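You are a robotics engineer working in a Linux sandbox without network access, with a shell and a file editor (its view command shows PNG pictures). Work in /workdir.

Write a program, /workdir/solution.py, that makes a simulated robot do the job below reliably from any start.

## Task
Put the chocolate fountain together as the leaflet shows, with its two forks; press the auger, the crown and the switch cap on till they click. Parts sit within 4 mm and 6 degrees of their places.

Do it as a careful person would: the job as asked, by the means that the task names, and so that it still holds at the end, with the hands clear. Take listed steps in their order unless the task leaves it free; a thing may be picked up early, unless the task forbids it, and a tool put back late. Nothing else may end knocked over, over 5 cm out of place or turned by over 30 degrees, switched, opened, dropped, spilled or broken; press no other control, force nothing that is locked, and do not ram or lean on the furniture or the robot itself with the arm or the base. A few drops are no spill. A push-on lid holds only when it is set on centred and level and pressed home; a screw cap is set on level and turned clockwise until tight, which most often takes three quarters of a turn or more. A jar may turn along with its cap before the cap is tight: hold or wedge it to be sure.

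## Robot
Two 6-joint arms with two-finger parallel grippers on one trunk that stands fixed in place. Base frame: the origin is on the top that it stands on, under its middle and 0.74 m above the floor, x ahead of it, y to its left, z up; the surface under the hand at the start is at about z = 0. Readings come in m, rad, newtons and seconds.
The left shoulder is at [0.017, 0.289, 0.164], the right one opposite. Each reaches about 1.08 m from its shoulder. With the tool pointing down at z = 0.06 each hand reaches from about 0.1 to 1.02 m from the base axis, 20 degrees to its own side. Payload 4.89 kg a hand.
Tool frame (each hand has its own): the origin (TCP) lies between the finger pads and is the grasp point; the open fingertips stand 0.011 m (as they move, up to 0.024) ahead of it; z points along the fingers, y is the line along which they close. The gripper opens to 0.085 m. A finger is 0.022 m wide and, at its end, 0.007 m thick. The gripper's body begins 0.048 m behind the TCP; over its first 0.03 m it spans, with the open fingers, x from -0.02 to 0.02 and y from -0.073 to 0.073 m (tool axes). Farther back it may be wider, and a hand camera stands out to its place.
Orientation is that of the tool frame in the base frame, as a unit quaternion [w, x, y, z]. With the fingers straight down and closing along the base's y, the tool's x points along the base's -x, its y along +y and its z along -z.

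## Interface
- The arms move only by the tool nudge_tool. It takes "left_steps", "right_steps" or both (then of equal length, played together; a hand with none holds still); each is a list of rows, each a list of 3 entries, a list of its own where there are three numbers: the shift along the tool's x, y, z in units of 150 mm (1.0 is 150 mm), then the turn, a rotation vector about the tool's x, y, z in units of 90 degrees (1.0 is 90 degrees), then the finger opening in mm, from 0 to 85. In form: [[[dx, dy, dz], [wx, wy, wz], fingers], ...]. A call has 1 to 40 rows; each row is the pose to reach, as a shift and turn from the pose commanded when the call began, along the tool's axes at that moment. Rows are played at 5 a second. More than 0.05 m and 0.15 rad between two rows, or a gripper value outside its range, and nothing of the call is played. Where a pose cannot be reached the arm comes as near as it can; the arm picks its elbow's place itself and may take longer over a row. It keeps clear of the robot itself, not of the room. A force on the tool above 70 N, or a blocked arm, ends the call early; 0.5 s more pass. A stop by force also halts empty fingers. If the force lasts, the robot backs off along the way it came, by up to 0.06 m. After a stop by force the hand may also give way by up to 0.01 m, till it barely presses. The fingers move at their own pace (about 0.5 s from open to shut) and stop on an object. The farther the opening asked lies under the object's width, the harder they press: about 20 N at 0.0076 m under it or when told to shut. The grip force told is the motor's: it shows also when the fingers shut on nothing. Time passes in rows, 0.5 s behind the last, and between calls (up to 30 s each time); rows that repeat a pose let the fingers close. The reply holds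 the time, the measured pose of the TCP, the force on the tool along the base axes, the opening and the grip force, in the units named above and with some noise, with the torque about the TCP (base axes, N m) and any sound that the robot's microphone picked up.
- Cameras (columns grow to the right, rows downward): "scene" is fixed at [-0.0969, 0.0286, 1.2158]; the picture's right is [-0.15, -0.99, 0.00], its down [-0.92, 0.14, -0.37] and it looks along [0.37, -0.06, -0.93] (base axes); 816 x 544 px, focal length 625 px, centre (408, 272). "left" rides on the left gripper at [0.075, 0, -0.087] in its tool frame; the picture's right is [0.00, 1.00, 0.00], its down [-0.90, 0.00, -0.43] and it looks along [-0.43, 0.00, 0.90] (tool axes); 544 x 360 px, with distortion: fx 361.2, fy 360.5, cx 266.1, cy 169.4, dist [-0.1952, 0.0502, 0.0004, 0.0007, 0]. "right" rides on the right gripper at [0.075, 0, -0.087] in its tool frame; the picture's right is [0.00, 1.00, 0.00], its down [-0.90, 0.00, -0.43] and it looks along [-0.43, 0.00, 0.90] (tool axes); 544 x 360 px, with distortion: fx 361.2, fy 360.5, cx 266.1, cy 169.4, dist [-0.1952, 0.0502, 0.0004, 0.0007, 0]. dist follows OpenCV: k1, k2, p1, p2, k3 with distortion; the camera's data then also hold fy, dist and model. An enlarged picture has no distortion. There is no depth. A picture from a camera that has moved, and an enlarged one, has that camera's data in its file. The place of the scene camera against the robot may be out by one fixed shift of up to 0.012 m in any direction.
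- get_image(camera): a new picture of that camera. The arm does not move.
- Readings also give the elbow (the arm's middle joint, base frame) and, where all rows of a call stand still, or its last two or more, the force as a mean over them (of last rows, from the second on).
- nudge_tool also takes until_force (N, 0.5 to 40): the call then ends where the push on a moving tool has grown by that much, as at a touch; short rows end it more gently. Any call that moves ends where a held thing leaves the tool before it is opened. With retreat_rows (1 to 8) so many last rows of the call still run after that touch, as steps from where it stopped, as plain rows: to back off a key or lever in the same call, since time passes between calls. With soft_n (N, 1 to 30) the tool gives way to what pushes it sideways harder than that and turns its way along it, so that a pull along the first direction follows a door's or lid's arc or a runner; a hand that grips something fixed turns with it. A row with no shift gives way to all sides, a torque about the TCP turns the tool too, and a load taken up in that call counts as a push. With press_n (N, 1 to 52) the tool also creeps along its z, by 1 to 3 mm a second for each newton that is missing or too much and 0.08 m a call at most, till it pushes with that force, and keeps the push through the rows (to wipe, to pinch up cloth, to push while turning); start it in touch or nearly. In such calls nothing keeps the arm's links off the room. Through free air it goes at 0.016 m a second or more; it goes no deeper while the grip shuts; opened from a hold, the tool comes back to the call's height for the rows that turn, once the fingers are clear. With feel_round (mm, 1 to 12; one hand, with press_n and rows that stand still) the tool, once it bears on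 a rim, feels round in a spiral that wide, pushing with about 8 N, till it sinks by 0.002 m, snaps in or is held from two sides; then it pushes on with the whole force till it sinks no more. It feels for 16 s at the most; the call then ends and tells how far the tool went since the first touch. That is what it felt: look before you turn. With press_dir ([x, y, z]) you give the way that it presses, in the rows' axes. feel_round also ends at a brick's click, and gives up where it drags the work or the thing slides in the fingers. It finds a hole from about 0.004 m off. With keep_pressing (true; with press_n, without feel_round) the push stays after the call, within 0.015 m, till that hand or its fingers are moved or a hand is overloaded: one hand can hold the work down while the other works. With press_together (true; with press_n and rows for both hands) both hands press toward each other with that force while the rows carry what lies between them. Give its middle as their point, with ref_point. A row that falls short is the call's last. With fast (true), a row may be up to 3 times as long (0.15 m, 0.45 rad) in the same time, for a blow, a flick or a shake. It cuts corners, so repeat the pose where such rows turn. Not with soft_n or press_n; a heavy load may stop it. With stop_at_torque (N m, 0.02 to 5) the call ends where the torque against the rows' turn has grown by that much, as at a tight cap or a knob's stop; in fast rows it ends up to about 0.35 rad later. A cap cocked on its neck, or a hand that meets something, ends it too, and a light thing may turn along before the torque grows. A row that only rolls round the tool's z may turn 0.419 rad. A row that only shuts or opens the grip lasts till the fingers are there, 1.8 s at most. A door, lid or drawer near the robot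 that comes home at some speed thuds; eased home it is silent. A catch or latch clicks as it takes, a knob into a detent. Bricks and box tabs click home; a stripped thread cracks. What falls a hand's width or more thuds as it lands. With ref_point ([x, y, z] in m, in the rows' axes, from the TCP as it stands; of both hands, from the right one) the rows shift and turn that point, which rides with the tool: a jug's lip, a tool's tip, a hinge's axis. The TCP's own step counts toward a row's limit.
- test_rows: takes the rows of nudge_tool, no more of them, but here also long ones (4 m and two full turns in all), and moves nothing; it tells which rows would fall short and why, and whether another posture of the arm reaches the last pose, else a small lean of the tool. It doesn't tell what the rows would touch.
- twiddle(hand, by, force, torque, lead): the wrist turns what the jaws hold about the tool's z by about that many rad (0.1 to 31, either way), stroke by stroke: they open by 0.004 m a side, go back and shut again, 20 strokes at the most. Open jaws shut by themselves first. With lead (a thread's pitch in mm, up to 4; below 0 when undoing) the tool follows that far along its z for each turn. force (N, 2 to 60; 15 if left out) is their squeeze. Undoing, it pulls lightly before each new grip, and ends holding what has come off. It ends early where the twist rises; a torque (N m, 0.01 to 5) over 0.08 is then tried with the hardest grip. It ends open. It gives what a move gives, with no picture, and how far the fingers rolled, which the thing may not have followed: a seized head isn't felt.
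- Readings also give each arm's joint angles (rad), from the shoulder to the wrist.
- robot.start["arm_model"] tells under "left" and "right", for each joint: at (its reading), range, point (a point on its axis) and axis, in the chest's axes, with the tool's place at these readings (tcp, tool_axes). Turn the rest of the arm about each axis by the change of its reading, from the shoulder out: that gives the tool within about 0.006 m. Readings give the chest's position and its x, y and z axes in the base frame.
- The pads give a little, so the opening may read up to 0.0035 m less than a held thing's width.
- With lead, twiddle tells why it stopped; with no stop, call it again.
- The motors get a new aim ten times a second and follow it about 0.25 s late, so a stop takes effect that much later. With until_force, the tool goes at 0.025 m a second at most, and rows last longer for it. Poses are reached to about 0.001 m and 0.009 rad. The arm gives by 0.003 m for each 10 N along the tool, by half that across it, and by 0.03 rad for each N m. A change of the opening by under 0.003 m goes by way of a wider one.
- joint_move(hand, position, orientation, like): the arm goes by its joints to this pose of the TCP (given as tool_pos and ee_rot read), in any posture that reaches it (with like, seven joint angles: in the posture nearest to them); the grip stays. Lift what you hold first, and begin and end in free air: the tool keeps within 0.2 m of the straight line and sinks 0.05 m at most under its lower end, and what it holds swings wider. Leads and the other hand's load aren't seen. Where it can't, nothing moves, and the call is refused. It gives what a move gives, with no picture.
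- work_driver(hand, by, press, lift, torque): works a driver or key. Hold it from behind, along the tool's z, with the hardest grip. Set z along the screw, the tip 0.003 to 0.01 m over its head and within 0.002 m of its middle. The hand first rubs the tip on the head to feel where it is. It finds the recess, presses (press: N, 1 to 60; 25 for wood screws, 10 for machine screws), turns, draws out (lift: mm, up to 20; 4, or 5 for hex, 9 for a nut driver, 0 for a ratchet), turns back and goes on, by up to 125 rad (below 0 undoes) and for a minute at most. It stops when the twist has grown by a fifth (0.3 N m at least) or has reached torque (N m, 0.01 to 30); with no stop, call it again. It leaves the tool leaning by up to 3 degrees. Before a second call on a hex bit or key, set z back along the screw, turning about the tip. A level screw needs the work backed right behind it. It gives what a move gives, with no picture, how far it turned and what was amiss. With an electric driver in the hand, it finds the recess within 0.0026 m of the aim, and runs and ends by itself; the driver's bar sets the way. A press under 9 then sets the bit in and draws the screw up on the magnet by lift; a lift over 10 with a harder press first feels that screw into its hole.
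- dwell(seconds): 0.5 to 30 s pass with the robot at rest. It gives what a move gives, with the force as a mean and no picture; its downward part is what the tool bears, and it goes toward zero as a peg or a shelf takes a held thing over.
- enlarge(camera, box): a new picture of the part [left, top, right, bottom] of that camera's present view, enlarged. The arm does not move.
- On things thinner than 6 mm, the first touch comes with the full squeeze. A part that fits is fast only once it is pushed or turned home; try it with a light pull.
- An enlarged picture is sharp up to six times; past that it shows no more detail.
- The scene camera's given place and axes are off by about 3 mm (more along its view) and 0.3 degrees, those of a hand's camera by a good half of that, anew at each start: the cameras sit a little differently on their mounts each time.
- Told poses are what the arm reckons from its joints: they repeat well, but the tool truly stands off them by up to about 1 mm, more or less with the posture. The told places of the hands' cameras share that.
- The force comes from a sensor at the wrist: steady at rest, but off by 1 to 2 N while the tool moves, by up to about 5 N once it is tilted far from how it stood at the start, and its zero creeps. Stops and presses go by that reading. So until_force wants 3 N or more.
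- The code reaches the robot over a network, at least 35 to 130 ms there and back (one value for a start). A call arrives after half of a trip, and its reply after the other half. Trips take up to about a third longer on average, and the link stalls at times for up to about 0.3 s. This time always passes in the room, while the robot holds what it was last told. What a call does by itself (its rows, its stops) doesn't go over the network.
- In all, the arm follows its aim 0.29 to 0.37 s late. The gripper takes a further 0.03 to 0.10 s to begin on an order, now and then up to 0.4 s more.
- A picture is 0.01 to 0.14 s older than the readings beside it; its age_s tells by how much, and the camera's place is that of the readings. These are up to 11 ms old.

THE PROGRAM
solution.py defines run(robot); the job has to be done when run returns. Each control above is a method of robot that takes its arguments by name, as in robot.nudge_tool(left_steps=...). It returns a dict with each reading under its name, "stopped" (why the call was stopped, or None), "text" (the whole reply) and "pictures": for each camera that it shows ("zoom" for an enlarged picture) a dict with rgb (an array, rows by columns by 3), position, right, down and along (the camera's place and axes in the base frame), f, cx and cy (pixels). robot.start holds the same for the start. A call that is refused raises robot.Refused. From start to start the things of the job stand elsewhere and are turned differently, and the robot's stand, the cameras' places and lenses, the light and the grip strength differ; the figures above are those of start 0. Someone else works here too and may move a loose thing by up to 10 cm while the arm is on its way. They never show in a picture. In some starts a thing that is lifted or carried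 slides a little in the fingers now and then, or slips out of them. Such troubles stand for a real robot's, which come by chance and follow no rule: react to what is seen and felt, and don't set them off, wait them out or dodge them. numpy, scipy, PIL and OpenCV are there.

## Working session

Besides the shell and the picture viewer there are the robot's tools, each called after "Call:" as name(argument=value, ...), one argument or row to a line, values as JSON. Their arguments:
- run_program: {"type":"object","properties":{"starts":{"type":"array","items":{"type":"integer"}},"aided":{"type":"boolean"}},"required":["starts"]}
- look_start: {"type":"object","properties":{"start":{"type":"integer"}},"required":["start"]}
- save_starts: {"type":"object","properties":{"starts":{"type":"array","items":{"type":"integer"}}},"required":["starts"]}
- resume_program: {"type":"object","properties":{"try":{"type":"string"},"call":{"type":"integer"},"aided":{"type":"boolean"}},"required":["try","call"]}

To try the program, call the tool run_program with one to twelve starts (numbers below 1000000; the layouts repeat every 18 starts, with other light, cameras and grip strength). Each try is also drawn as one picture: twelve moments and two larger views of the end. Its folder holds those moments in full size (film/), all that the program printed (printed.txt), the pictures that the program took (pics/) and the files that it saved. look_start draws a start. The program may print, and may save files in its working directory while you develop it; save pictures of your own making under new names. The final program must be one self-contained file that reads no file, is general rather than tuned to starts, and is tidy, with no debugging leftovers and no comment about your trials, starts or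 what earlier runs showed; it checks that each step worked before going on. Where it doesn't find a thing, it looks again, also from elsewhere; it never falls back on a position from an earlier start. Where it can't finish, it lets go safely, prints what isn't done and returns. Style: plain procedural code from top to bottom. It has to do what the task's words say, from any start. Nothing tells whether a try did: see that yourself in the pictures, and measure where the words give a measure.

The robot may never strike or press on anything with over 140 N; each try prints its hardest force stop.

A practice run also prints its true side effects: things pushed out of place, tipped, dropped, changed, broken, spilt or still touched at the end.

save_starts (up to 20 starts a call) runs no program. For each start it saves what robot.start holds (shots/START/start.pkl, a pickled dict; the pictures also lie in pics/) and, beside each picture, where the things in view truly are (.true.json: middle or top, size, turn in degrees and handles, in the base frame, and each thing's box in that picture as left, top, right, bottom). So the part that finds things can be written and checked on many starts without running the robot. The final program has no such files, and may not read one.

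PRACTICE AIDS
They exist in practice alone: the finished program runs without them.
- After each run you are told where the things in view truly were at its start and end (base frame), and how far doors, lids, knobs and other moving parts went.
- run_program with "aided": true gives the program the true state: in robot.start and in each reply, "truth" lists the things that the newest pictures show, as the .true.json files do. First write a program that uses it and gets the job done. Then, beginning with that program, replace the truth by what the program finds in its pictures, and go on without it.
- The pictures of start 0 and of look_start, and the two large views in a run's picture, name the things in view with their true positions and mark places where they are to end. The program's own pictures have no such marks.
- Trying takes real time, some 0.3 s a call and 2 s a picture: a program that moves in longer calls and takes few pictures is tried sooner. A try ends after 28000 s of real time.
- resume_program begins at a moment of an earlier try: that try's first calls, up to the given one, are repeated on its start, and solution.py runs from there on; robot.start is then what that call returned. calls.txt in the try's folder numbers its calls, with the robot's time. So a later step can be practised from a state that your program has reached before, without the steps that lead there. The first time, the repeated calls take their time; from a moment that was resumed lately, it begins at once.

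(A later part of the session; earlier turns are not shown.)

```bash
cd /workdir; sed -n 275,295p src/40_vision.py; cat dev/t2.py dev/mont.py tmp/tab.py; python3 tmp/tab.py; ls runs/011_start20; cat runs/010_start3/log.txt
```

```text
        near = np.flatnonzero((abs(columns - wide) < wide + margin) & (abs(rows - high) < high + margin))
        if not len(near):
            continue
        blur = float(2 ** np.clip(np.round(np.log2(grain * view["f"] / np.median(depths[near]))), 0, 4))
        for batch in np.array_split(near, 1 + len(near) // 4000):
            points, tangents, faces = posed_templates(name, picked(poses, batch), camera(view)[0], every)
            at, ahead, on_face = project(view, points), project(view, points + tangents * MM), project(view, faces)
            du, dv = ahead[0] - at[0], ahead[1] - at[1]
            field, seen = sample(edge_map(view, blur), *at[:2]), in_sight(view, *at)
            agree = (field[..., 0] * (dv * dv - du * du) - field[..., 1] * 2 * du * dv) / (du * du + dv * dv + 1e-9)
            face_seen = in_sight(view, *on_face)
            tint = sample(colour_map(view, COLOURS[name]), *on_face[:2]) if name in COLOURS else 1
            sums[:, batch] += (agree * seen).mean(1), seen.mean(1), (tint * face_seen).mean(1), face_seen.mean(1)
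    return sums[0] / (sums[1] + 0.25) * (0.25 + 0.75 * sums[2] / (sums[3] + 0.01))


def slack(shift, lean=0.0, spin=0.0, axes=EYE):
    """How far a pose may be off, as columns of (shift, turn); the angles are in degrees."""
    sizes = np.r_[np.ones(3) * shift, np.radians(np.r_[np.ones(2) * lean, spin])]
    return np.kron(np.eye(2), axes) * sizes

exec(open('/workdir/dev/off.py').read())
def true_world(s):
    reset(); T=truth(s); b=np.array(T['base']['centre'])*[1,1,0] if 'base' in T else np.array(T['board']['centre'])*[1,1,0]-[0.02,0,0]
    WORLD.update({'base':(b+BOARD_TOP*UP,EYE),'board':(b+[0.02,0,0],EYE),'back wall':(b+[0.414,0,0],EYE),'side wall':(b+[0,0.604,0],EYE)})
    if 'leaflet' in T: WORLD['leaflet']=(np.array(T['leaflet']['centre'])*[1,1,0]-[0.096,0,0],yawed(T['leaflet']['yaw']+90))
    for n in SURE:
        if n in T:
            t=T[n]; ax=UP
            if t['tilt']>60: a=np.radians(t['yaw']-90); l=np.radians(t['tilt']); ax=np.array([np.sin(l)*np.cos(a),np.sin(l)*np.sin(a),np.cos(l)])
            WORLD[n]=(np.array(t['centre'])-ax*height(n)/2+(0.004*UP if 5<t['tilt']<60 else 0),frame_along(ax))
            if 'fork' in n: WORLD[n.replace('fork','holder')]=(WORLD[n][0],EYE)
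    for h in SIDE: set_arm(h,np.array([0,-.55,1.75,1.2,1.57,0]))
    return T
SEATS={'cap':(SWITCH_AT,14,24),'basin':(NOWHERE,58,81),'auger':(NOWHERE,70,92),'tower':(NOWHERE,62,195),'large tier':(NOWHERE,91,195),'middle tier':(NOWHERE,120,195),'small tier':(NOWHERE,149,195),'crown':(NOWHERE,184,195),'green fork':(SLEEVE_AT['green fork'],13,63),'yellow fork':(SLEEVE_AT['yellow fork'],13,63)}
if __name__=='__main__':
  for s in map(int,sys.argv[1:]):
    T=true_world(s); print('start',s,end=': '); t=time.time()
    for n,(at,z,top) in SEATS.items():
        seat=(WORLD['base'][0]+at+z*MM*UP,EYE)
        if n in WORLD:
            P=plans(n,list(SIDE),[seat],(top-z+12)*MM)
            if P:
                m,h,w,tool,_=P[0]; A=WORLD[n][1].T@tool[1]
                print('%s %s %.1f t%.0f'%(n[:3]+n[-1],h[0],m,np.degrees(np.arctan2(A[2,0],-A[2,2]))),end=' | ')
            else: print(n,'NONE',end=' | ')
        WORLD[n]=seat
    print('%.0fs'%(time.time()-t))
import cv2,sys,numpy as np
def mont(out,files,cols=2,rot=False,scale=1.0,label=True):
    ims=[]
    for f in files:
        im=cv2.imread(f) if isinstance(f,str) else f
        if rot: im=im[::-1,::-1].copy()
        if scale!=1: im=cv2.resize(im,None,fx=scale,fy=scale,interpolation=cv2.INTER_CUBIC if scale>1 else cv2.INTER_AREA)
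        if label and isinstance(f,str): cv2.putText(im,f.split('/')[-1],(3,14),0,0.5,(0,255,0),1)
        ims.append(im)
    H=max(i.shape[0] for i in ims);W=max(i.shape[1] for i in ims)
    rows=(len(ims)+cols-1)//cols
    M=np.zeros((rows*H,cols*W,3),np.uint8)
    for k,im in enumerate(ims): M[k//cols*H:k//cols*H+im.shape[0],k%cols*W:k%cols*W+im.shape[1]]=im
    cv2.imwrite(out,M)
if __name__=='__main__':
    mont(sys.argv[1],sys.argv[5:],int(sys.argv[2]),sys.argv[3]=='1',float(sys.argv[4]))
import json,glob,sys,collections,pickle
T=collections.defaultdict(list)
starts=[int(a) for a in sys.argv[1:]] or range(18)
for s in starts:
    seen={}
    for c in ['scene','left','right']:
        for t in json.load(open(f'shots/{s}/pics/000_{c}.true.json'))['things']:
            seen[(t['name'],tuple(t['centre']))]=t
    for t in seen.values(): T[t['name']].append((s,t))
for n,l in T.items():
    print(n)
    for s,t in l: print('  ',s,t['centre'],t['size'],'yaw',t['yaw'],'tilt',t['tilt'],t['foot_top_z'],{k:v for k,v in t.items() if k not in('name','centre','size','yaw','tilt','foot_top_z','box')})
for s in starts:
    d=pickle.load(open(f'shots/{s}/start.pkl','rb'))
    print(s,d['left_tool_pos'],d['right_tool_pos'],d['chest position'],d['chest axes'][0],d['pictures']['scene']['position'],d['pictures']['scene']['f'],d['pictures']['left']['f'],d['pictures']['left']['dist'], d['arm_model']['left']['point'][0], d['arm_model']['right']['point'][0])
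fountain basin
   0 [0.246, 0.383, 0.032] [0.163, 0.163, 0.034] yaw 72.0 tilt 0 [0.015, 0.049] {}
   1 [0.239, 0.285, 0.032] [0.163, 0.163, 0.034] yaw 175.0 tilt 0 [0.015, 0.049] {}
   2 [0.262, 0.273, 0.032] [0.163, 0.163, 0.034] yaw 175.0 tilt 0 [0.015, 0.049] {}
   3 [0.342, 0.388, 0.032] [0.163, 0.163, 0.034] yaw -93.0 tilt 0 [0.015, 0.049] {}
   4 [0.246, 0.367, 0.032] [0.163, 0.163, 0.034] yaw 164.0 tilt 0 [0.015, 0.049] {}
   5 [0.25, 0.357, 0.032] [0.163, 0.163, 0.034] yaw -120.0 tilt 0 [0.015, 0.049] {}
   6 [0.213, 0.242, 0.032] [0.163, 0.163, 0.034] yaw -43.0 tilt 0 [0.015, 0.049] {}
   7 [0.232, 0.316, 0.032] [0.163, 0.163, 0.034] yaw 10.0 tilt 0 [0.015, 0.049] {}
   8 [0.263, 0.299, 0.032] [0.163, 0.163, 0.034] yaw 160.0 tilt 0 [0.015, 0.049] {}
   9 [0.212, 0.272, 0.032] [0.163, 0.163, 0.034] yaw 179.0 tilt 0 [0.015, 0.049] {}
   11 [0.226, 0.265, 0.032] [0.163, 0.163, 0.034] yaw -64.0 tilt 0 [0.015, 0.049] {}
   12 [0.205, 0.225, 0.032] [0.163, 0.163, 0.034] yaw 95.0 tilt 0 [0.015, 0.049] {}
   13 [0.222, 0.206, 0.032] [0.163, 0.163, 0.034] yaw -130.0 tilt 0 [0.015, 0.049] {}
   14 [0.181, 0.243, 0.032] [0.163, 0.163, 0.034] yaw -69.0 tilt 0 [0.015, 0.049] {}
   15 [0.243, 0.323, 0.032] [0.163, 0.163, 0.034] yaw -157.0 tilt 0 [0.015, 0.049] {}
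   16 [0.309, 0.384, 0.032] [0.163, 0.163, 0.034] yaw -98.0 tilt 0 [0.015, 0.049] {}
   17 [0.243, 0.276, 0.032] [0.163, 0.163, 0.034] yaw 18.0 tilt 0 [0.015, 0.049] {}
fountain tower
   0 [0.451, 0.316, 0.08] [0.045, 0.045, 0.13] yaw -111.0 tilt 0 [0.015, 0.145] {}
   1 [0.458, 0.287, 0.08] [0.045, 0.045, 0.13] yaw -80.0 tilt 0 [0.015, 0.145] {}
   2 [0.477, 0.382, 0.08] [0.045, 0.045, 0.13] yaw -124.0 tilt 0 [0.015, 0.145] {}
   3 [0.479, 0.378, 0.08] [0.045, 0.045, 0.13] yaw 17.0 tilt 0 [0.015, 0.145] {}
   4 [0.443, 0.581, 0.02] [0.045, 0.045, 0.13] yaw 175.0 tilt 95 [-0.016, 0.057] {}
   5 [-0.002, 0.176, 0.02] [0.045, 0.045, 0.13] yaw -91.0 tilt 95 [-0.016, 0.057] {}
   6 [0.641, 0.209, 0.02] [0.045, 0.045, 0.13] yaw 82.0 tilt 95 [-0.016, 0.057] {}
   7 [0.423, 0.34, 0.08] [0.045, 0.045, 0.13] yaw -109.0 tilt 0 [0.015, 0.145] {}
   8 [0.418, 0.262, 0.08] [0.045, 0.045, 0.13] yaw 144.0 tilt 0 [0.015, 0.145] {}
   9 [0.419, 0.366, 0.08] [0.045, 0.045, 0.13] yaw -18.0 tilt 0 [0.015, 0.145] {}
   10 [0.648, 0.316, 0.02] [0.045, 0.045, 0.13] yaw 92.0 tilt 95 [-0.016, 0.057] {}
   11 [0.451, 0.286, 0.08] [0.045, 0.045, 0.13] yaw 28.0 tilt 0 [0.015, 0.145] {}
   12 [0.374, 0.27, 0.08] [0.045, 0.045, 0.13] yaw -68.0 tilt 0 [0.015, 0.145] {}
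   13 [0.501, 0.224, 0.08] [0.045, 0.045, 0.13] yaw -113.0 tilt 0 [0.015, 0.145] {}
   14 [0.395, 0.33, 0.08] [0.045, 0.045, 0.13] yaw -103.0 tilt 0 [0.015, 0.145] {}
   15 [0.494, 0.336, 0.08] [0.045, 0.045, 0.13] yaw -52.0 tilt 0 [0.015, 0.145] {}
   16 [0.477, 0.408, 0.08] [0.045, 0.045, 0.13] yaw -115.0 tilt 0 [0.015, 0.145] {}
   17 [0.537, 0.264, 0.065] [0.045, 0.045, 0.13] yaw 75.0 tilt 0 [0.0, 0.13] {}
large tier
   0 [0.138, -0.181, 0.03] [0.117, 0.115, 0.032] yaw -101.0 tilt 14 [-0.002, 0.062] {}
   1 [0.263, -0.255, 0.031] [0.117, 0.115, 0.032] yaw 33.0 tilt 0 [0.015, 0.047] {}
   2 [0.231, -0.243, 0.031] [0.117, 0.115, 0.032] yaw 171.0 tilt 0 [0.015, 0.047] {}
   3 [0.259, -0.252, 0.031] [0.117, 0.115, 0.032] yaw 98.0 tilt 0 [0.015, 0.047] {}
   4 [0.273, -0.207, 0.031] [0.117, 0.115, 0.032] yaw 46.0 tilt 0 [0.015, 0.047] {}
   5 [0.123, 0.051, 0.027] [0.117, 0.115, 0.032] yaw -102.0 tilt 11 [-0.002, 0.057] {}
   6 [0.22, -0.349, 0.031] [0.117, 0.115, 0.032] yaw -29.0 tilt 0 [0.015, 0.047] {}
   8 [0.197, -0.281, 0.031] [0.117, 0.115, 0.032] yaw -20.0 tilt 0 [0.015, 0.047] {}
   9 [0.331, -0.35, 0.027] [0.117, 0.115, 0.032] yaw 81.0 tilt 12 [-0.002, 0.056] {}
   10 [0.236, -0.203, 0.031] [0.117, 0.115, 0.032] yaw -34.0 tilt 0 [0.015, 0.047] {}
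   11 [0.168, -0.107, 0.027] [0.117, 0.115, 0.032] yaw -93.0 tilt 11 [0.0, 0.054] {}
   12 [0.217, -0.311, 0.031] [0.117, 0.115, 0.032] yaw 150.0 tilt 0 [0.015, 0.047] {}
   13 [0.267, -0.356, 0.031] [0.117, 0.115, 0.032] yaw -42.0 tilt 0 [0.015, 0.047] {}
   14 [0.125, -0.188, 0.028] [0.117, 0.115, 0.032] yaw -4.0 tilt 12 [-0.001, 0.056] {}
   15 [0.271, -0.251, 0.031] [0.117, 0.115, 0.032] yaw 26.0 tilt 0 [0.015, 0.047] {}
   16 [0.167, -0.198, 0.026] [0.117, 0.115, 0.032] yaw 144.0 tilt 11 [-0.004, 0.057] {}
   17 [0.162, -0.276, 0.026] [0.117, 0.115, 0.032] yaw -118.0 tilt 10 [-0.004, 0.055] {}
middle tier
   0 [0.419, 0.172, 0.031] [0.097, 0.095, 0.032] yaw -87.0 tilt 0 [0.015, 0.047] {}
   1 [0.47, 0.174, 0.031] [0.097, 0.095, 0.032] yaw 90.0 tilt 0 [0.015, 0.047] {}
   2 [0.473, 0.226, 0.031] [0.097, 0.095, 0.032] yaw 172.0 tilt 0 [0.015, 0.047] {}
   3 [0.451, 0.21, 0.031] [0.097, 0.095, 0.032] yaw -90.0 tilt 0 [0.015, 0.047] {}
   4 [0.451, 0.26, 0.031] [0.097, 0.095, 0.032] yaw -90.0 tilt 0 [0.015, 0.047] {}
   5 [0.502, 0.327, 0.024] [0.097, 0.095, 0.032] yaw -87.0 tilt 10 [0.0, 0.049] {}
   6 [0.162, -0.027, 0.025] [0.097, 0.095, 0.032] yaw 25.0 tilt 11 [-0.003, 0.053] {}
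   7 [0.451, 0.21, 0.031] [0.097, 0.095, 0.032] yaw -90.0 tilt 0 [0.015, 0.047] {}
   8 [0.544, 0.294, 0.025] [0.097, 0.095, 0.032] yaw -130.0 tilt 11 [-0.004, 0.054] {}
   9 [0.482, 0.237, 0.031] [0.097, 0.095, 0.032] yaw -91.0 tilt 0 [0.015, 0.047] {}
   10 [0.451, 0.21, 0.031] [0.097, 0.095, 0.032] yaw -90.0 tilt 0 [0.015, 0.047] {}
   11 [0.446, 0.177, 0.031] [0.097, 0.095, 0.032] yaw 10.0 tilt 0 [0.015, 0.047] {}
   12 [0.474, 0.081, 0.031] [0.097, 0.095, 0.032] yaw 10.0 tilt 0 [0.015, 0.047] {}
   13 [0.476, 0.036, 0.031] [0.097, 0.095, 0.032] yaw -100.0 tilt 0 [0.015, 0.047] {}
   14 [0.401, 0.16, 0.031] [0.097, 0.095, 0.032] yaw -90.0 tilt 0 [0.015, 0.047] {}
   15 [0.451, 0.21, 0.031] [0.097, 0.095, 0.032] yaw -90.0 tilt 0 [0.015, 0.047] {}
   16 [0.451, 0.21, 0.031] [0.097, 0.095, 0.032] yaw -90.0 tilt 0 [0.015, 0.047] {}
   17 [0.451, 0.153, 0.031] [0.097, 0.095, 0.032] yaw 110.0 tilt 0 [0.015, 0.047] {}
small tier
   0 [0.304, -0.35, 0.026] [0.077, 0.075, 0.032] yaw 58.0 tilt 16 [-0.004, 0.056] {}
   1 [0.557, -0.249, 0.016] [0.077, 0.075, 0.032] yaw 43.0 tilt 0 [0.0, 0.032] {}
   2 [0.443, -0.12, 0.031] [0.077, 0.075, 0.032] yaw -90.0 tilt 0 [0.015, 0.047] {}
   3 [0.514, -0.332, 0.025] [0.077, 0.075, 0.032] yaw 174.0 tilt 14 [-0.004, 0.053] {}
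   4 [0.556, -0.187, 0.016] [0.077, 0.075, 0.032] yaw 100.0 tilt 0 [0.0, 0.032] {}
   5 [0.268, -0.298, 0.031] [0.077, 0.075, 0.032] yaw -90.0 tilt 0 [0.015, 0.047] {}
   6 [0.488, -0.115, 0.031] [0.077, 0.075, 0.032] yaw 178.0 tilt 0 [0.015, 0.047] {}
   7 [0.477, -0.044, 0.031] [0.077, 0.075, 0.032] yaw -149.0 tilt 0 [0.015, 0.047] {}
   8 [0.443, -0.17, 0.031] [0.077, 0.075, 0.032] yaw -90.0 tilt 0 [0.015, 0.047] {}
   9 [0.471, -0.056, 0.031] [0.077, 0.075, 0.032] yaw -30.0 tilt 0 [0.015, 0.047] {}
   10 [0.503, -0.292, 0.031] [0.077, 0.075, 0.032] yaw 106.0 tilt 0 [0.015, 0.047] {}
   11 [0.522, -0.427, 0.025] [0.077, 0.075, 0.032] yaw 121.0 tilt 14 [-0.003, 0.052] {}
   12 [0.514, -0.431, 0.025] [0.077, 0.075, 0.032] yaw -131.0 tilt 14 [-0.001, 0.05] {}
   13 [0.443, -0.22, 0.031] [0.077, 0.075, 0.032] yaw -90.0 tilt 0 [0.015, 0.047] {}
   14 [0.393, -0.17, 0.031] [0.077, 0.075, 0.032] yaw -90.0 tilt 0 [0.015, 0.047] {}
   15 [0.483, -0.125, 0.031] [0.077, 0.075, 0.032] yaw 171.0 tilt 0 [0.015, 0.047] {}
   16 [0.467, -0.369, 0.016] [0.077, 0.075, 0.032] yaw 108.0 tilt 0 [0.0, 0.032] {}
   17 [0.443, -0.22, 0.031] [0.077, 0.075, 0.032] yaw -90.0 tilt 0 [0.015, 0.047] {}
dipping fork
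   0 [0.329, -0.23, 0.075] [0.012, 0.012, 0.12] yaw -90.0 tilt 1 [0.015, 0.135] {}
   0 [0.379, -0.29, 0.075] [0.012, 0.012, 0.12] yaw -90.0 tilt 1 [0.015, 0.135] {}
   1 [0.379, -0.23, 0.075] [0.012, 0.012, 0.12] yaw -90.0 tilt 1 [0.015, 0.135] {}
   1 [0.429, -0.29, 0.075] [0.012, 0.012, 0.12] yaw -90.0 tilt 1 [0.015, 0.135] {}
   2 [0.379, -0.23, 0.075] [0.012, 0.012, 0.12] yaw -90.0 tilt 1 [0.015, 0.135] {}
   2 [0.429, -0.29, 0.075] [0.012, 0.012, 0.12] yaw -90.0 tilt 1 [0.015, 0.135] {}
   3 [0.379, -0.23, 0.075] [0.012, 0.012, 0.12] yaw -90.0 tilt 1 [0.015, 0.135] {}
   3 [0.429, -0.29, 0.075] [0.012, 0.012, 0.12] yaw -90.0 tilt 1 [0.015, 0.135] {}
   4 [0.379, -0.18, 0.075] [0.012, 0.012, 0.12] yaw -90.0 tilt 1 [0.015, 0.135] {}
   4 [0.429, -0.24, 0.075] [0.012, 0.012, 0.12] yaw -90.0 tilt 1 [0.015, 0.135] {}
   5 [0.329, -0.23, 0.075] [0.012, 0.012, 0.12] yaw -90.0 tilt 1 [0.015, 0.135] {}
   5 [0.379, -0.29, 0.075] [0.012, 0.012, 0.12] yaw -90.0 tilt 1 [0.015, 0.135] {}
   6 [0.379, -0.33, 0.075] [0.012, 0.012, 0.12] yaw -90.0 tilt 1 [0.015, 0.135] {}
   6 [0.429, -0.39, 0.075] [0.012, 0.012, 0.12] yaw -90.0 tilt 1 [0.015, 0.135] {}
   7 [0.379, -0.23, 0.075] [0.012, 0.012, 0.12] yaw -90.0 tilt 1 [0.015, 0.135] {}
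   7 [0.429, -0.29, 0.075] [0.012, 0.012, 0.12] yaw -90.0 tilt 1 [0.015, 0.135] {}
   8 [0.379, -0.28, 0.075] [0.012, 0.012, 0.12] yaw -90.0 tilt 1 [0.015, 0.135] {}
   8 [0.429, -0.34, 0.075] [0.012, 0.012, 0.12] yaw -90.0 tilt 1 [0.015, 0.135] {}
   9 [0.379, -0.23, 0.075] [0.012, 0.012, 0.12] yaw -90.0 tilt 1 [0.015, 0.135] {}
   9 [0.429, -0.29, 0.075] [0.012, 0.012, 0.12] yaw -90.0 tilt 1 [0.015, 0.135] {}
   10 [0.379, -0.23, 0.075] [0.012, 0.012, 0.12] yaw -90.0 tilt 1 [0.015, 0.135] {}
   10 [0.429, -0.29, 0.075] [0.012, 0.012, 0.12] yaw -90.0 tilt 1 [0.015, 0.135] {}
   11 [0.379, -0.33, 0.075] [0.012, 0.012, 0.12] yaw -90.0 tilt 1 [0.015, 0.135] {}
   11 [0.429, -0.39, 0.075] [0.012, 0.012, 0.12] yaw -90.0 tilt 1 [0.015, 0.135] {}
   12 [0.379, -0.33, 0.075] [0.012, 0.012, 0.12] yaw -90.0 tilt 1 [0.015, 0.135] {}
   12 [0.429, -0.39, 0.075] [0.012, 0.012, 0.12] yaw -90.0 tilt 1 [0.015, 0.135] {}
   13 [0.379, -0.33, 0.075] [0.012, 0.012, 0.12] yaw -90.0 tilt 1 [0.015, 0.135] {}
   13 [0.43, -0.39, 0.075] [0.012, 0.012, 0.12] yaw -90.0 tilt 1 [0.015, 0.135] {}
   14 [0.329, -0.28, 0.075] [0.012, 0.012, 0.12] yaw -90.0 tilt 1 [0.015, 0.135] {}
   14 [0.379, -0.34, 0.075] [0.012, 0.012, 0.12] yaw -90.0 tilt 1 [0.015, 0.135] {}
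   15 [0.379, -0.23, 0.075] [0.012, 0.012, 0.12] yaw -90.0 tilt 1 [0.015, 0.135] {}
   15 [0.429, -0.29, 0.075] [0.012, 0.012, 0.12] yaw -90.0 tilt 1 [0.015, 0.135] {}
   16 [0.379, -0.23, 0.075] [0.012, 0.012, 0.12] yaw -90.0 tilt 1 [0.015, 0.135] {}
   16 [0.429, -0.29, 0.075] [0.012, 0.012, 0.12] yaw -90.0 tilt 1 [0.015, 0.135] {}
   17 [0.379, -0.33, 0.075] [0.012, 0.012, 0.12] yaw -90.0 tilt 1 [0.015, 0.135] {}
   17 [0.43, -0.39, 0.075] [0.012, 0.012, 0.12] yaw -90.0 tilt 1 [0.015, 0.135] {}
auger
   0 [0.418, -0.205, 0.078] [0.023, 0.022, 0.125] yaw -90.0 tilt 0 [0.015, 0.14] {}
   1 [0.468, -0.205, 0.078] [0.023, 0.022, 0.125] yaw -90.0 tilt 0 [0.015, 0.14] {}
   2 [0.468, -0.205, 0.078] [0.023, 0.022, 0.125] yaw -90.0 tilt 0 [0.015, 0.14] {}
   3 [0.468, -0.205, 0.078] [0.023, 0.022, 0.125] yaw -90.0 tilt 0 [0.015, 0.14] {}
   4 [0.468, -0.155, 0.078] [0.023, 0.022, 0.125] yaw -90.0 tilt 0 [0.015, 0.14] {}
   5 [0.418, -0.205, 0.078] [0.023, 0.022, 0.125] yaw -90.0 tilt 0 [0.015, 0.14] {}
   6 [0.468, -0.305, 0.078] [0.023, 0.022, 0.125] yaw -90.0 tilt 0 [0.015, 0.14] {}
   7 [0.468, -0.205, 0.078] [0.023, 0.022, 0.125] yaw -90.0 tilt 0 [0.015, 0.14] {}
   8 [0.468, -0.255, 0.078] [0.023, 0.022, 0.125] yaw -90.0 tilt 0 [0.015, 0.14] {}
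   9 [0.468, -0.205, 0.078] [0.023, 0.022, 0.125] yaw -90.0 tilt 0 [0.015, 0.14] {}
   10 [0.468, -0.205, 0.078] [0.023, 0.022, 0.125] yaw -90.0 tilt 0 [0.015, 0.14] {}
   11 [0.468, -0.305, 0.078] [0.023, 0.022, 0.125] yaw -90.0 tilt 0 [0.015, 0.14] {}
   12 [0.468, -0.305, 0.078] [0.023, 0.022, 0.125] yaw -90.0 tilt 0 [0.015, 0.14] {}
   13 [0.468, -0.305, 0.078] [0.023, 0.022, 0.125] yaw -90.0 tilt 0 [0.015, 0.14] {}
   14 [0.418, -0.255, 0.078] [0.023, 0.022, 0.125] yaw -90.0 tilt 0 [0.015, 0.14] {}
   15 [0.468, -0.205, 0.078] [0.023, 0.022, 0.125] yaw -90.0 tilt 0 [0.015, 0.14] {}
   16 [0.468, -0.205, 0.078] [0.023, 0.022, 0.125] yaw -90.0 tilt 0 [0.015, 0.14] {}
   17 [0.468, -0.305, 0.078] [0.023, 0.022, 0.125] yaw -90.0 tilt 0 [0.015, 0.14] {}
fountain crown
   0 [0.15, 0.016, 0.027] [0.051, 0.051, 0.023] yaw -169.0 tilt 0 [0.015, 0.038] {}
   1 [0.491, 0.015, 0.027] [0.051, 0.051, 0.023] yaw -14.0 tilt 0 [0.015, 0.038] {}
   2 [0.179, -0.088, 0.02] [0.051, 0.051, 0.023] yaw -108.0 tilt 33 [-0.007, 0.047] {}
   3 [0.483, -0.059, 0.027] [0.051, 0.051, 0.023] yaw 165.0 tilt 0 [0.015, 0.038] {}
   4 [0.482, 0.086, 0.027] [0.051, 0.051, 0.023] yaw 63.0 tilt 0 [0.015, 0.038] {}
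   5 [0.443, -0.009, 0.027] [0.051, 0.051, 0.023] yaw 142.0 tilt 0 [0.015, 0.038] {}
   6 [0.55, -0.331, 0.012] [0.051, 0.051, 0.023] yaw 100.0 tilt 0 [0.0, 0.023] {}
   7 [0.21, 0.044, 0.027] [0.051, 0.051, 0.023] yaw -94.0 tilt 0 [0.015, 0.038] {}
   8 [0.465, 0.016, 0.027] [0.051, 0.051, 0.023] yaw -105.0 tilt 0 [0.015, 0.038] {}
   9 [0.168, -0.015, 0.021] [0.051, 0.051, 0.023] yaw 84.0 tilt 74 [-0.016, 0.058] {}
   10 [0.468, -0.02, 0.027] [0.051, 0.051, 0.023] yaw -90.0 tilt 0 [0.015, 0.038] {}
   11 [0.482, -0.082, 0.027] [0.051, 0.051, 0.023] yaw -23.0 tilt 0 [0.015, 0.038] {}
   12 [0.485, -0.085, 0.027] [0.051, 0.051, 0.023] yaw 5.0 tilt 0 [0.015, 0.038] {}
   13 [0.465, -0.098, 0.027] [0.051, 0.051, 0.023] yaw 12.0 tilt 0 [0.015, 0.038] {}
   14 [0.13, -0.054, 0.02] [0.051, 0.051, 0.023] yaw -118.0 tilt 35 [-0.009, 0.05] {}
   15 [0.474, 0.103, 0.027] [0.051, 0.051, 0.023] yaw 96.0 tilt 0 [0.015, 0.038] {}
   16 [0.491, -0.275, 0.027] [0.051, 0.051, 0.023] yaw 77.0 tilt 0 [0.015, 0.038] {}
   17 [0.369, -0.403, 0.027] [0.051, 0.051, 0.023] yaw -78.0 tilt 0 [0.015, 0.038] {}
switch cap
   0 [0.307, -0.176, 0.024] [0.026, 0.026, 0.017] yaw -10.0 tilt 0 [0.015, 0.032] {}
   1 [0.369, -0.129, 0.024] [0.026, 0.026, 0.017] yaw -141.0 tilt 0 [0.015, 0.032] {}
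   2 [0.51, -0.117, 0.024] [0.026, 0.026, 0.017] yaw 107.0 tilt 0 [0.015, 0.032] {}
   3 [0.236, 0.235, 0.024] [0.026, 0.026, 0.017] yaw 144.0 tilt 0 [0.015, 0.032] {}
   4 [0.203, 0.067, 0.024] [0.026, 0.026, 0.017] yaw 83.0 tilt 0 [0.015, 0.032] {}
   5 [0.414, 0.144, 0.024] [0.026, 0.026, 0.017] yaw 113.0 tilt 0 [0.015, 0.032] {}
   6 [0.221, -0.168, 0.024] [0.026, 0.026, 0.017] yaw 23.0 tilt 0 [0.015, 0.032] {}
   7 [0.212, -0.019, 0.024] [0.026, 0.026, 0.017] yaw -159.0 tilt 0 [0.015, 0.032] {}
   9 [0.354, -0.133, 0.024] [0.026, 0.026, 0.017] yaw 97.0 tilt 0 [0.015, 0.032] {}
   10 [0.233, 0.055, 0.024] [0.026, 0.026, 0.017] yaw -62.0 tilt 0 [0.015, 0.032] {}
   11 [0.507, 0.032, 0.024] [0.026, 0.026, 0.017] yaw -165.0 tilt 0 [0.015, 0.032] {}
   12 [0.533, 0.194, 0.013] [0.026, 0.026, 0.017] yaw 90.0 tilt 87 [-0.005, 0.031] {}
   13 [0.42, -0.339, 0.024] [0.026, 0.026, 0.017] yaw 75.0 tilt 0 [0.015, 0.032] {}
   14 [0.442, 0.255, 0.024] [0.026, 0.026, 0.017] yaw 84.0 tilt 0 [0.015, 0.032] {}
   16 [0.354, -0.179, 0.024] [0.026, 0.026, 0.017] yaw 10.0 tilt 0 [0.015, 0.032] {}
fountain leaflet
   0 [0.597, 0.048, 0.133] [0.42, 0.193, 0.265] yaw -89.0 tilt 0 [0.0, 0.265] {}
   1 [0.641, 0.035, 0.133] [0.42, 0.193, 0.265] yaw -88.0 tilt 0 [0.0, 0.265] {}
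   2 [0.646, 0.028, 0.133] [0.42, 0.193, 0.265] yaw -90.0 tilt 0 [0.0, 0.265] {}
   3 [0.639, 0.12, 0.133] [0.42, 0.193, 0.265] yaw -93.0 tilt 0 [0.0, 0.265] {}
   4 [0.637, 0.088, 0.133] [0.42, 0.193, 0.265] yaw -89.0 tilt 0 [0.0, 0.265] {}
   5 [0.597, 0.023, 0.133] [0.42, 0.193, 0.265] yaw -91.0 tilt 0 [0.0, 0.265] {}
   6 [0.645, -0.07, 0.133] [0.42, 0.193, 0.265] yaw -90.0 tilt 0 [0.0, 0.265] {}
   7 [0.64, 0.04, 0.133] [0.42, 0.193, 0.265] yaw -90.0 tilt 0 [0.0, 0.265] {}
   8 [0.641, -0.082, 0.133] [0.42, 0.193, 0.265] yaw -89.0 tilt 0 [0.0, 0.265] {}
   9 [0.649, 0.059, 0.133] [0.42, 0.193, 0.265] yaw -90.0 tilt 0 [0.0, 0.265] {}
   10 [0.64, 0.024, 0.133] [0.42, 0.193, 0.265] yaw -88.0 tilt 0 [0.0, 0.265] {}
   11 [0.636, -0.074, 0.133] [0.42, 0.193, 0.265] yaw -90.0 tilt 0 [0.0, 0.265] {}
   12 [0.64, -0.06, 0.133] [0.42, 0.193, 0.265] yaw -90.0 tilt 0 [0.0, 0.265] {}
   13 [0.642, -0.044, 0.133] [0.42, 0.193, 0.265] yaw -89.0 tilt 0 [0.0, 0.265] {}
   14 [0.589, -0.032, 0.133] [0.42, 0.193, 0.265] yaw -94.0 tilt 0 [0.0, 0.265] {}
   15 [0.645, 0.027, 0.133] [0.42, 0.193, 0.265] yaw -89.0 tilt 0 [0.0, 0.265] {}
   16 [0.645, 0.057, 0.133] [0.42, 0.193, 0.265] yaw -90.0 tilt 0 [0.0, 0.265] {}
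   17 [0.638, -0.135, 0.133] [0.42, 0.193, 0.265] yaw -93.0 tilt 0 [0.0, 0.265] {}
fountain base
   0 [0.283, 0.04, 0.056] [0.264, 0.14, 0.081] yaw -90.0 tilt 0 [0.015, 0.096] {}
   1 [0.333, 0.04, 0.056] [0.264, 0.14, 0.081] yaw -90.0 tilt 0 [0.015, 0.096] {}
   2 [0.333, 0.04, 0.056] [0.264, 0.14, 0.081] yaw -90.0 tilt 0 [0.015, 0.096] {}
   3 [0.333, 0.04, 0.056] [0.264, 0.14, 0.081] yaw -90.0 tilt 0 [0.015, 0.096] {}
   4 [0.333, 0.09, 0.056] [0.264, 0.14, 0.081] yaw -90.0 tilt 0 [0.015, 0.096] {}
   5 [0.283, 0.04, 0.056] [0.264, 0.14, 0.081] yaw -90.0 tilt 0 [0.015, 0.096] {}
   6 [0.333, -0.06, 0.056] [0.264, 0.14, 0.081] yaw -90.0 tilt 0 [0.015, 0.096] {}
   7 [0.333, 0.04, 0.056] [0.264, 0.14, 0.081] yaw -90.0 tilt 0 [0.015, 0.096] {}
   8 [0.333, -0.01, 0.056] [0.264, 0.14, 0.081] yaw -90.0 tilt 0 [0.015, 0.096] {}
   9 [0.333, 0.04, 0.056] [0.264, 0.14, 0.081] yaw -90.0 tilt 0 [0.015, 0.096] {}
   10 [0.333, 0.04, 0.056] [0.264, 0.14, 0.081] yaw -90.0 tilt 0 [0.015, 0.096] {}
   11 [0.333, -0.06, 0.056] [0.264, 0.14, 0.081] yaw -90.0 tilt 0 [0.015, 0.096] {}
   12 [0.333, -0.06, 0.056] [0.264, 0.14, 0.081] yaw -90.0 tilt 0 [0.015, 0.096] {}
   13 [0.333, -0.06, 0.056] [0.264, 0.14, 0.081] yaw -90.0 tilt 0 [0.015, 0.096] {}
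   14 [0.283, -0.01, 0.056] [0.264, 0.14, 0.081] yaw -90.0 tilt 0 [0.015, 0.096] {}
   16 [0.333, 0.04, 0.056] [0.264, 0.14, 0.081] yaw -90.0 tilt 0 [0.015, 0.096] {}
   17 [0.333, -0.06, 0.056] [0.264, 0.14, 0.081] yaw -90.0 tilt 0 [0.015, 0.096] {}
walnut board
   0 [0.303, 0.04, 0.033] [0.74, 0.32, 0.065] yaw -90.0 tilt 0 [0.0, 0.065] {}
   1 [0.353, 0.04, 0.033] [0.74, 0.32, 0.065] yaw -90.0 tilt 0 [0.0, 0.065] {}
   2 [0.353, 0.04, 0.033] [0.74, 0.32, 0.065] yaw -90.0 tilt 0 [0.0, 0.065] {}
   3 [0.353, 0.04, 0.033] [0.74, 0.32, 0.065] yaw -90.0 tilt 0 [0.0, 0.065] {}
   4 [0.353, 0.09, 0.033] [0.74, 0.32, 0.065] yaw -90.0 tilt 0 [0.0, 0.065] {}
   6 [0.353, -0.06, 0.033] [0.74, 0.32, 0.065] yaw -90.0 tilt 0 [0.0, 0.065] {}
   7 [0.353, 0.04, 0.033] [0.74, 0.32, 0.065] yaw -90.0 tilt 0 [0.0, 0.065] {}
   8 [0.353, -0.01, 0.033] [0.74, 0.32, 0.065] yaw -90.0 tilt 0 [0.0, 0.065] {}
   9 [0.353, 0.04, 0.033] [0.74, 0.32, 0.065] yaw -90.0 tilt 0 [0.0, 0.065] {}
   10 [0.353, 0.04, 0.033] [0.74, 0.32, 0.065] yaw -90.0 tilt 0 [0.0, 0.065] {}
   11 [0.353, -0.06, 0.033] [0.74, 0.32, 0.065] yaw -90.0 tilt 0 [0.0, 0.065] {}
   12 [0.353, -0.06, 0.033] [0.74, 0.32, 0.065] yaw -90.0 tilt 0 [0.0, 0.065] {}
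   13 [0.353, -0.06, 0.033] [0.74, 0.32, 0.065] yaw -90.0 tilt 0 [0.0, 0.065] {}
   14 [0.303, -0.01, 0.033] [0.74, 0.32, 0.065] yaw -90.0 tilt 0 [0.0, 0.065] {}
   16 [0.353, 0.04, 0.033] [0.74, 0.32, 0.065] yaw -90.0 tilt 0 [0.0, 0.065] {}
   17 [0.353, -0.06, 0.033] [0.74, 0.32, 0.065] yaw -90.0 tilt 0 [0.0, 0.065] {}
0 [0.5486, 0.1179, 0.3249] [0.5967, -0.5246, 0.3346] [-0.0001, -0.0, 0.164] [1.0, 0.0004, 0.0] [-0.0969  0.0286  1.2158] 624.7 361.2 [-0.1952  0.0502  0.0004  0.0007  0.    ] [0.06, 0.42, 0.0] [0.06, -0.42, 0.0]
1 [0.5486, 0.1188, 0.2736] [0.6422, -0.4496, 0.3016] [0.0001, -0.0001, 0.164] [1.0, 0.0, 0.0] [-0.1303 -1.0674  0.9023] 747.3 361.2 [-0.1952  0.0502  0.0004  0.0007  0.    ] [0.06, 0.42, 0.0] [0.06, -0.42, 0.0]
2 [0.5555, 0.0785, 0.3576] [0.4759, -0.2984, 0.3648] [0.0, 0.0002, 0.1639] [1.0, 0.0004, 0.0] [ 0.0967 -0.6677  0.6722] 747.3 361.2 [-0.1952  0.0502  0.0004  0.0007  0.    ] [0.06, 0.42, 0.0] [0.06, -0.42, 0.0]
3 [0.4686, 0.0779, 0.3689] [0.5982, -0.4109, 0.3732] [0.0, 0.0, 0.164] [1.0, 0.0, 0.0] [-0.1811 -1.0131  0.9012] 747.3 361.2 [-0.1952  0.0502  0.0004  0.0007  0.    ] [0.06, 0.42, 0.0] [0.06, -0.42, 0.0]
4 [0.5391, 0.1553, 0.3702] [0.5041, -0.2462, 0.3717] [0.0001, 0.0, 0.164] [1.0, 0.0, 0.0] [ 0.0869 -0.3725  0.9782] 650.0 361.2 [-0.1952  0.0502  0.0004  0.0007  0.    ] [0.06, 0.42, 0.0] [0.06, -0.42, 0.0]
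5 [0.5393, 0.1559, 0.3732] [0.5464, -0.2346, 0.2956] [0.0001, -0.0001, 0.164] [1.0, 0.0, 0.0] [ 0.0034 -0.0357  1.0671] 480.1 361.2 [-0.1952  0.0502  0.0004  0.0007  0.    ] [0.06, 0.42, 0.0] [0.06, -0.42, 0.0]
6 [0.3886, -0.0001, 0.3739] [0.4172, -0.4283, 0.2751] [0.0, -0.0002, 0.1639] [1.0, 0.0004, 0.0] [ 0.0393 -0.1259  1.0715] 693.1 361.2 [-0.1952  0.0502  0.0004  0.0007  0.    ] [0.06, 0.42, 0.0] [0.06, -0.42, 0.0]
7 [0.5401, 0.1506, 0.3399] [0.6657, -0.3262, 0.2849] [0.0001, -0.0, 0.1639] [1.0, 0.0, 0.0] [-0.7325 -1.0072  1.0171] 747.3 361.2 [-0.1952  0.0502  0.0004  0.0007  0.    ] [0.06, 0.42, 0.0] [0.06, -0.42, 0.0]
8 [0.5414, 0.1469, 0.3202] [0.54, -0.4049, 0.3732] [0.0001, -0.0001, 0.164] [1.0, 0.0, 0.0] [ 0.0729 -0.7554  0.7372] 682.0 361.2 [-0.1952  0.0502  0.0004  0.0007  0.    ] [0.06, 0.42, 0.0] [0.06, -0.42, 0.0]
9 [0.5373, 0.1615, 0.352] [0.5171, -0.3749, 0.3054] [0.0001, 0.0, 0.164] [1.0, 0.0, 0.0] [0.0821 0.0138 1.0835] 571.5 361.2 [-0.1952  0.0502  0.0004  0.0007  0.    ] [0.06, 0.42, 0.0] [0.06, -0.42, 0.0]
10 [0.5506, 0.1083, 0.3337] [0.5343, -0.2912, 0.3206] [0.0, 0.0001, 0.1639] [1.0, 0.0, 0.0] [-0.0209 -0.9118  0.9191] 747.3 361.2 [-0.1952  0.0502  0.0004  0.0007  0.    ] [0.06, 0.42, 0.0] [0.06, -0.42, 0.0]
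11 [0.5579, 0.0576, 0.2913] [0.5027, -0.5607, 0.3737] [-0.0001, -0.0001, 0.1642] [1.0, 0.0004, 0.0] [-0.1998 -0.378   1.4424] 747.3 361.2 [-0.1952  0.0502  0.0004  0.0007  0.    ] [0.06, 0.42, 0.0] [0.06, -0.42, 0.0]
12 [0.5953, 0.0003, 0.2864] [0.4131, -0.4618, 0.3213] [-0.0003, 0.0001, 0.1638] [1.0, 0.0004, 0.0] [-0.0588 -0.2556  1.0806] 697.0 361.2 [-0.1952  0.0502  0.0004  0.0007  0.    ] [0.06, 0.42, 0.0] [0.06, -0.42, 0.0]
13 [0.3874, -0.0303, 0.3778] [0.516, -0.4887, 0.3301] [0.0001, 0.0001, 0.1639] [1.0, 0.0004, 0.0] [-0.1591 -1.0855  0.8925] 747.3 361.2 [-0.1952  0.0502  0.0004  0.0007  0.    ] [0.06, 0.42, 0.0] [0.06, -0.42, 0.0]
14 [0.5582, 0.0546, 0.2838] [0.5446, -0.5154, 0.2787] [0.0001, 0.0001, 0.164] [1.0, 0.0004, 0.0] [-0.1492  0.0249  1.1151] 592.3 361.2 [-0.1952  0.0502  0.0004  0.0007  0.    ] [0.06, 0.42, 0.0] [0.06, -0.42, 0.0]
15 [0.5986, 0.2579, 0.3568] [0.5929, -0.3733, 0.3205] [-0.0, 0.0002, 0.1641] [1.0, 0.0, 0.0] [ 0.1168 -0.7917  0.6492] 690.7 361.2 [-0.1952  0.0502  0.0004  0.0007  0.    ] [0.06, 0.42, 0.0] [0.06, -0.42, 0.0]
16 [0.5531, 0.0937, 0.3107] [0.493, -0.3519, 0.275] [0.0001, -0.0, 0.164] [1.0, 0.0004, 0.0] [0.0782 0.0613 1.1795] 702.9 361.2 [-0.1952  0.0502  0.0004  0.0007  0.    ] [0.06, 0.42, 0.0] [0.06, -0.42, 0.0]
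17 [0.4717, -0.0526, 0.2856] [0.3999, -0.4456, 0.3028] [0.0001, -0.0001, 0.164] [1.0, 0.0004, 0.0] [-0.0576 -0.767   0.6202] 745.3 361.2 [-0.1952  0.0502  0.0004  0.0007  0.    ] [0.06, 0.42, 0.0] [0.06, -0.42, 0.0]
calls.txt
d001_survey_.pkl
film
film.png
log.txt
pics
printed.txt
solution.pycat: runs/010_start3/log.txt: No such file or directory
```

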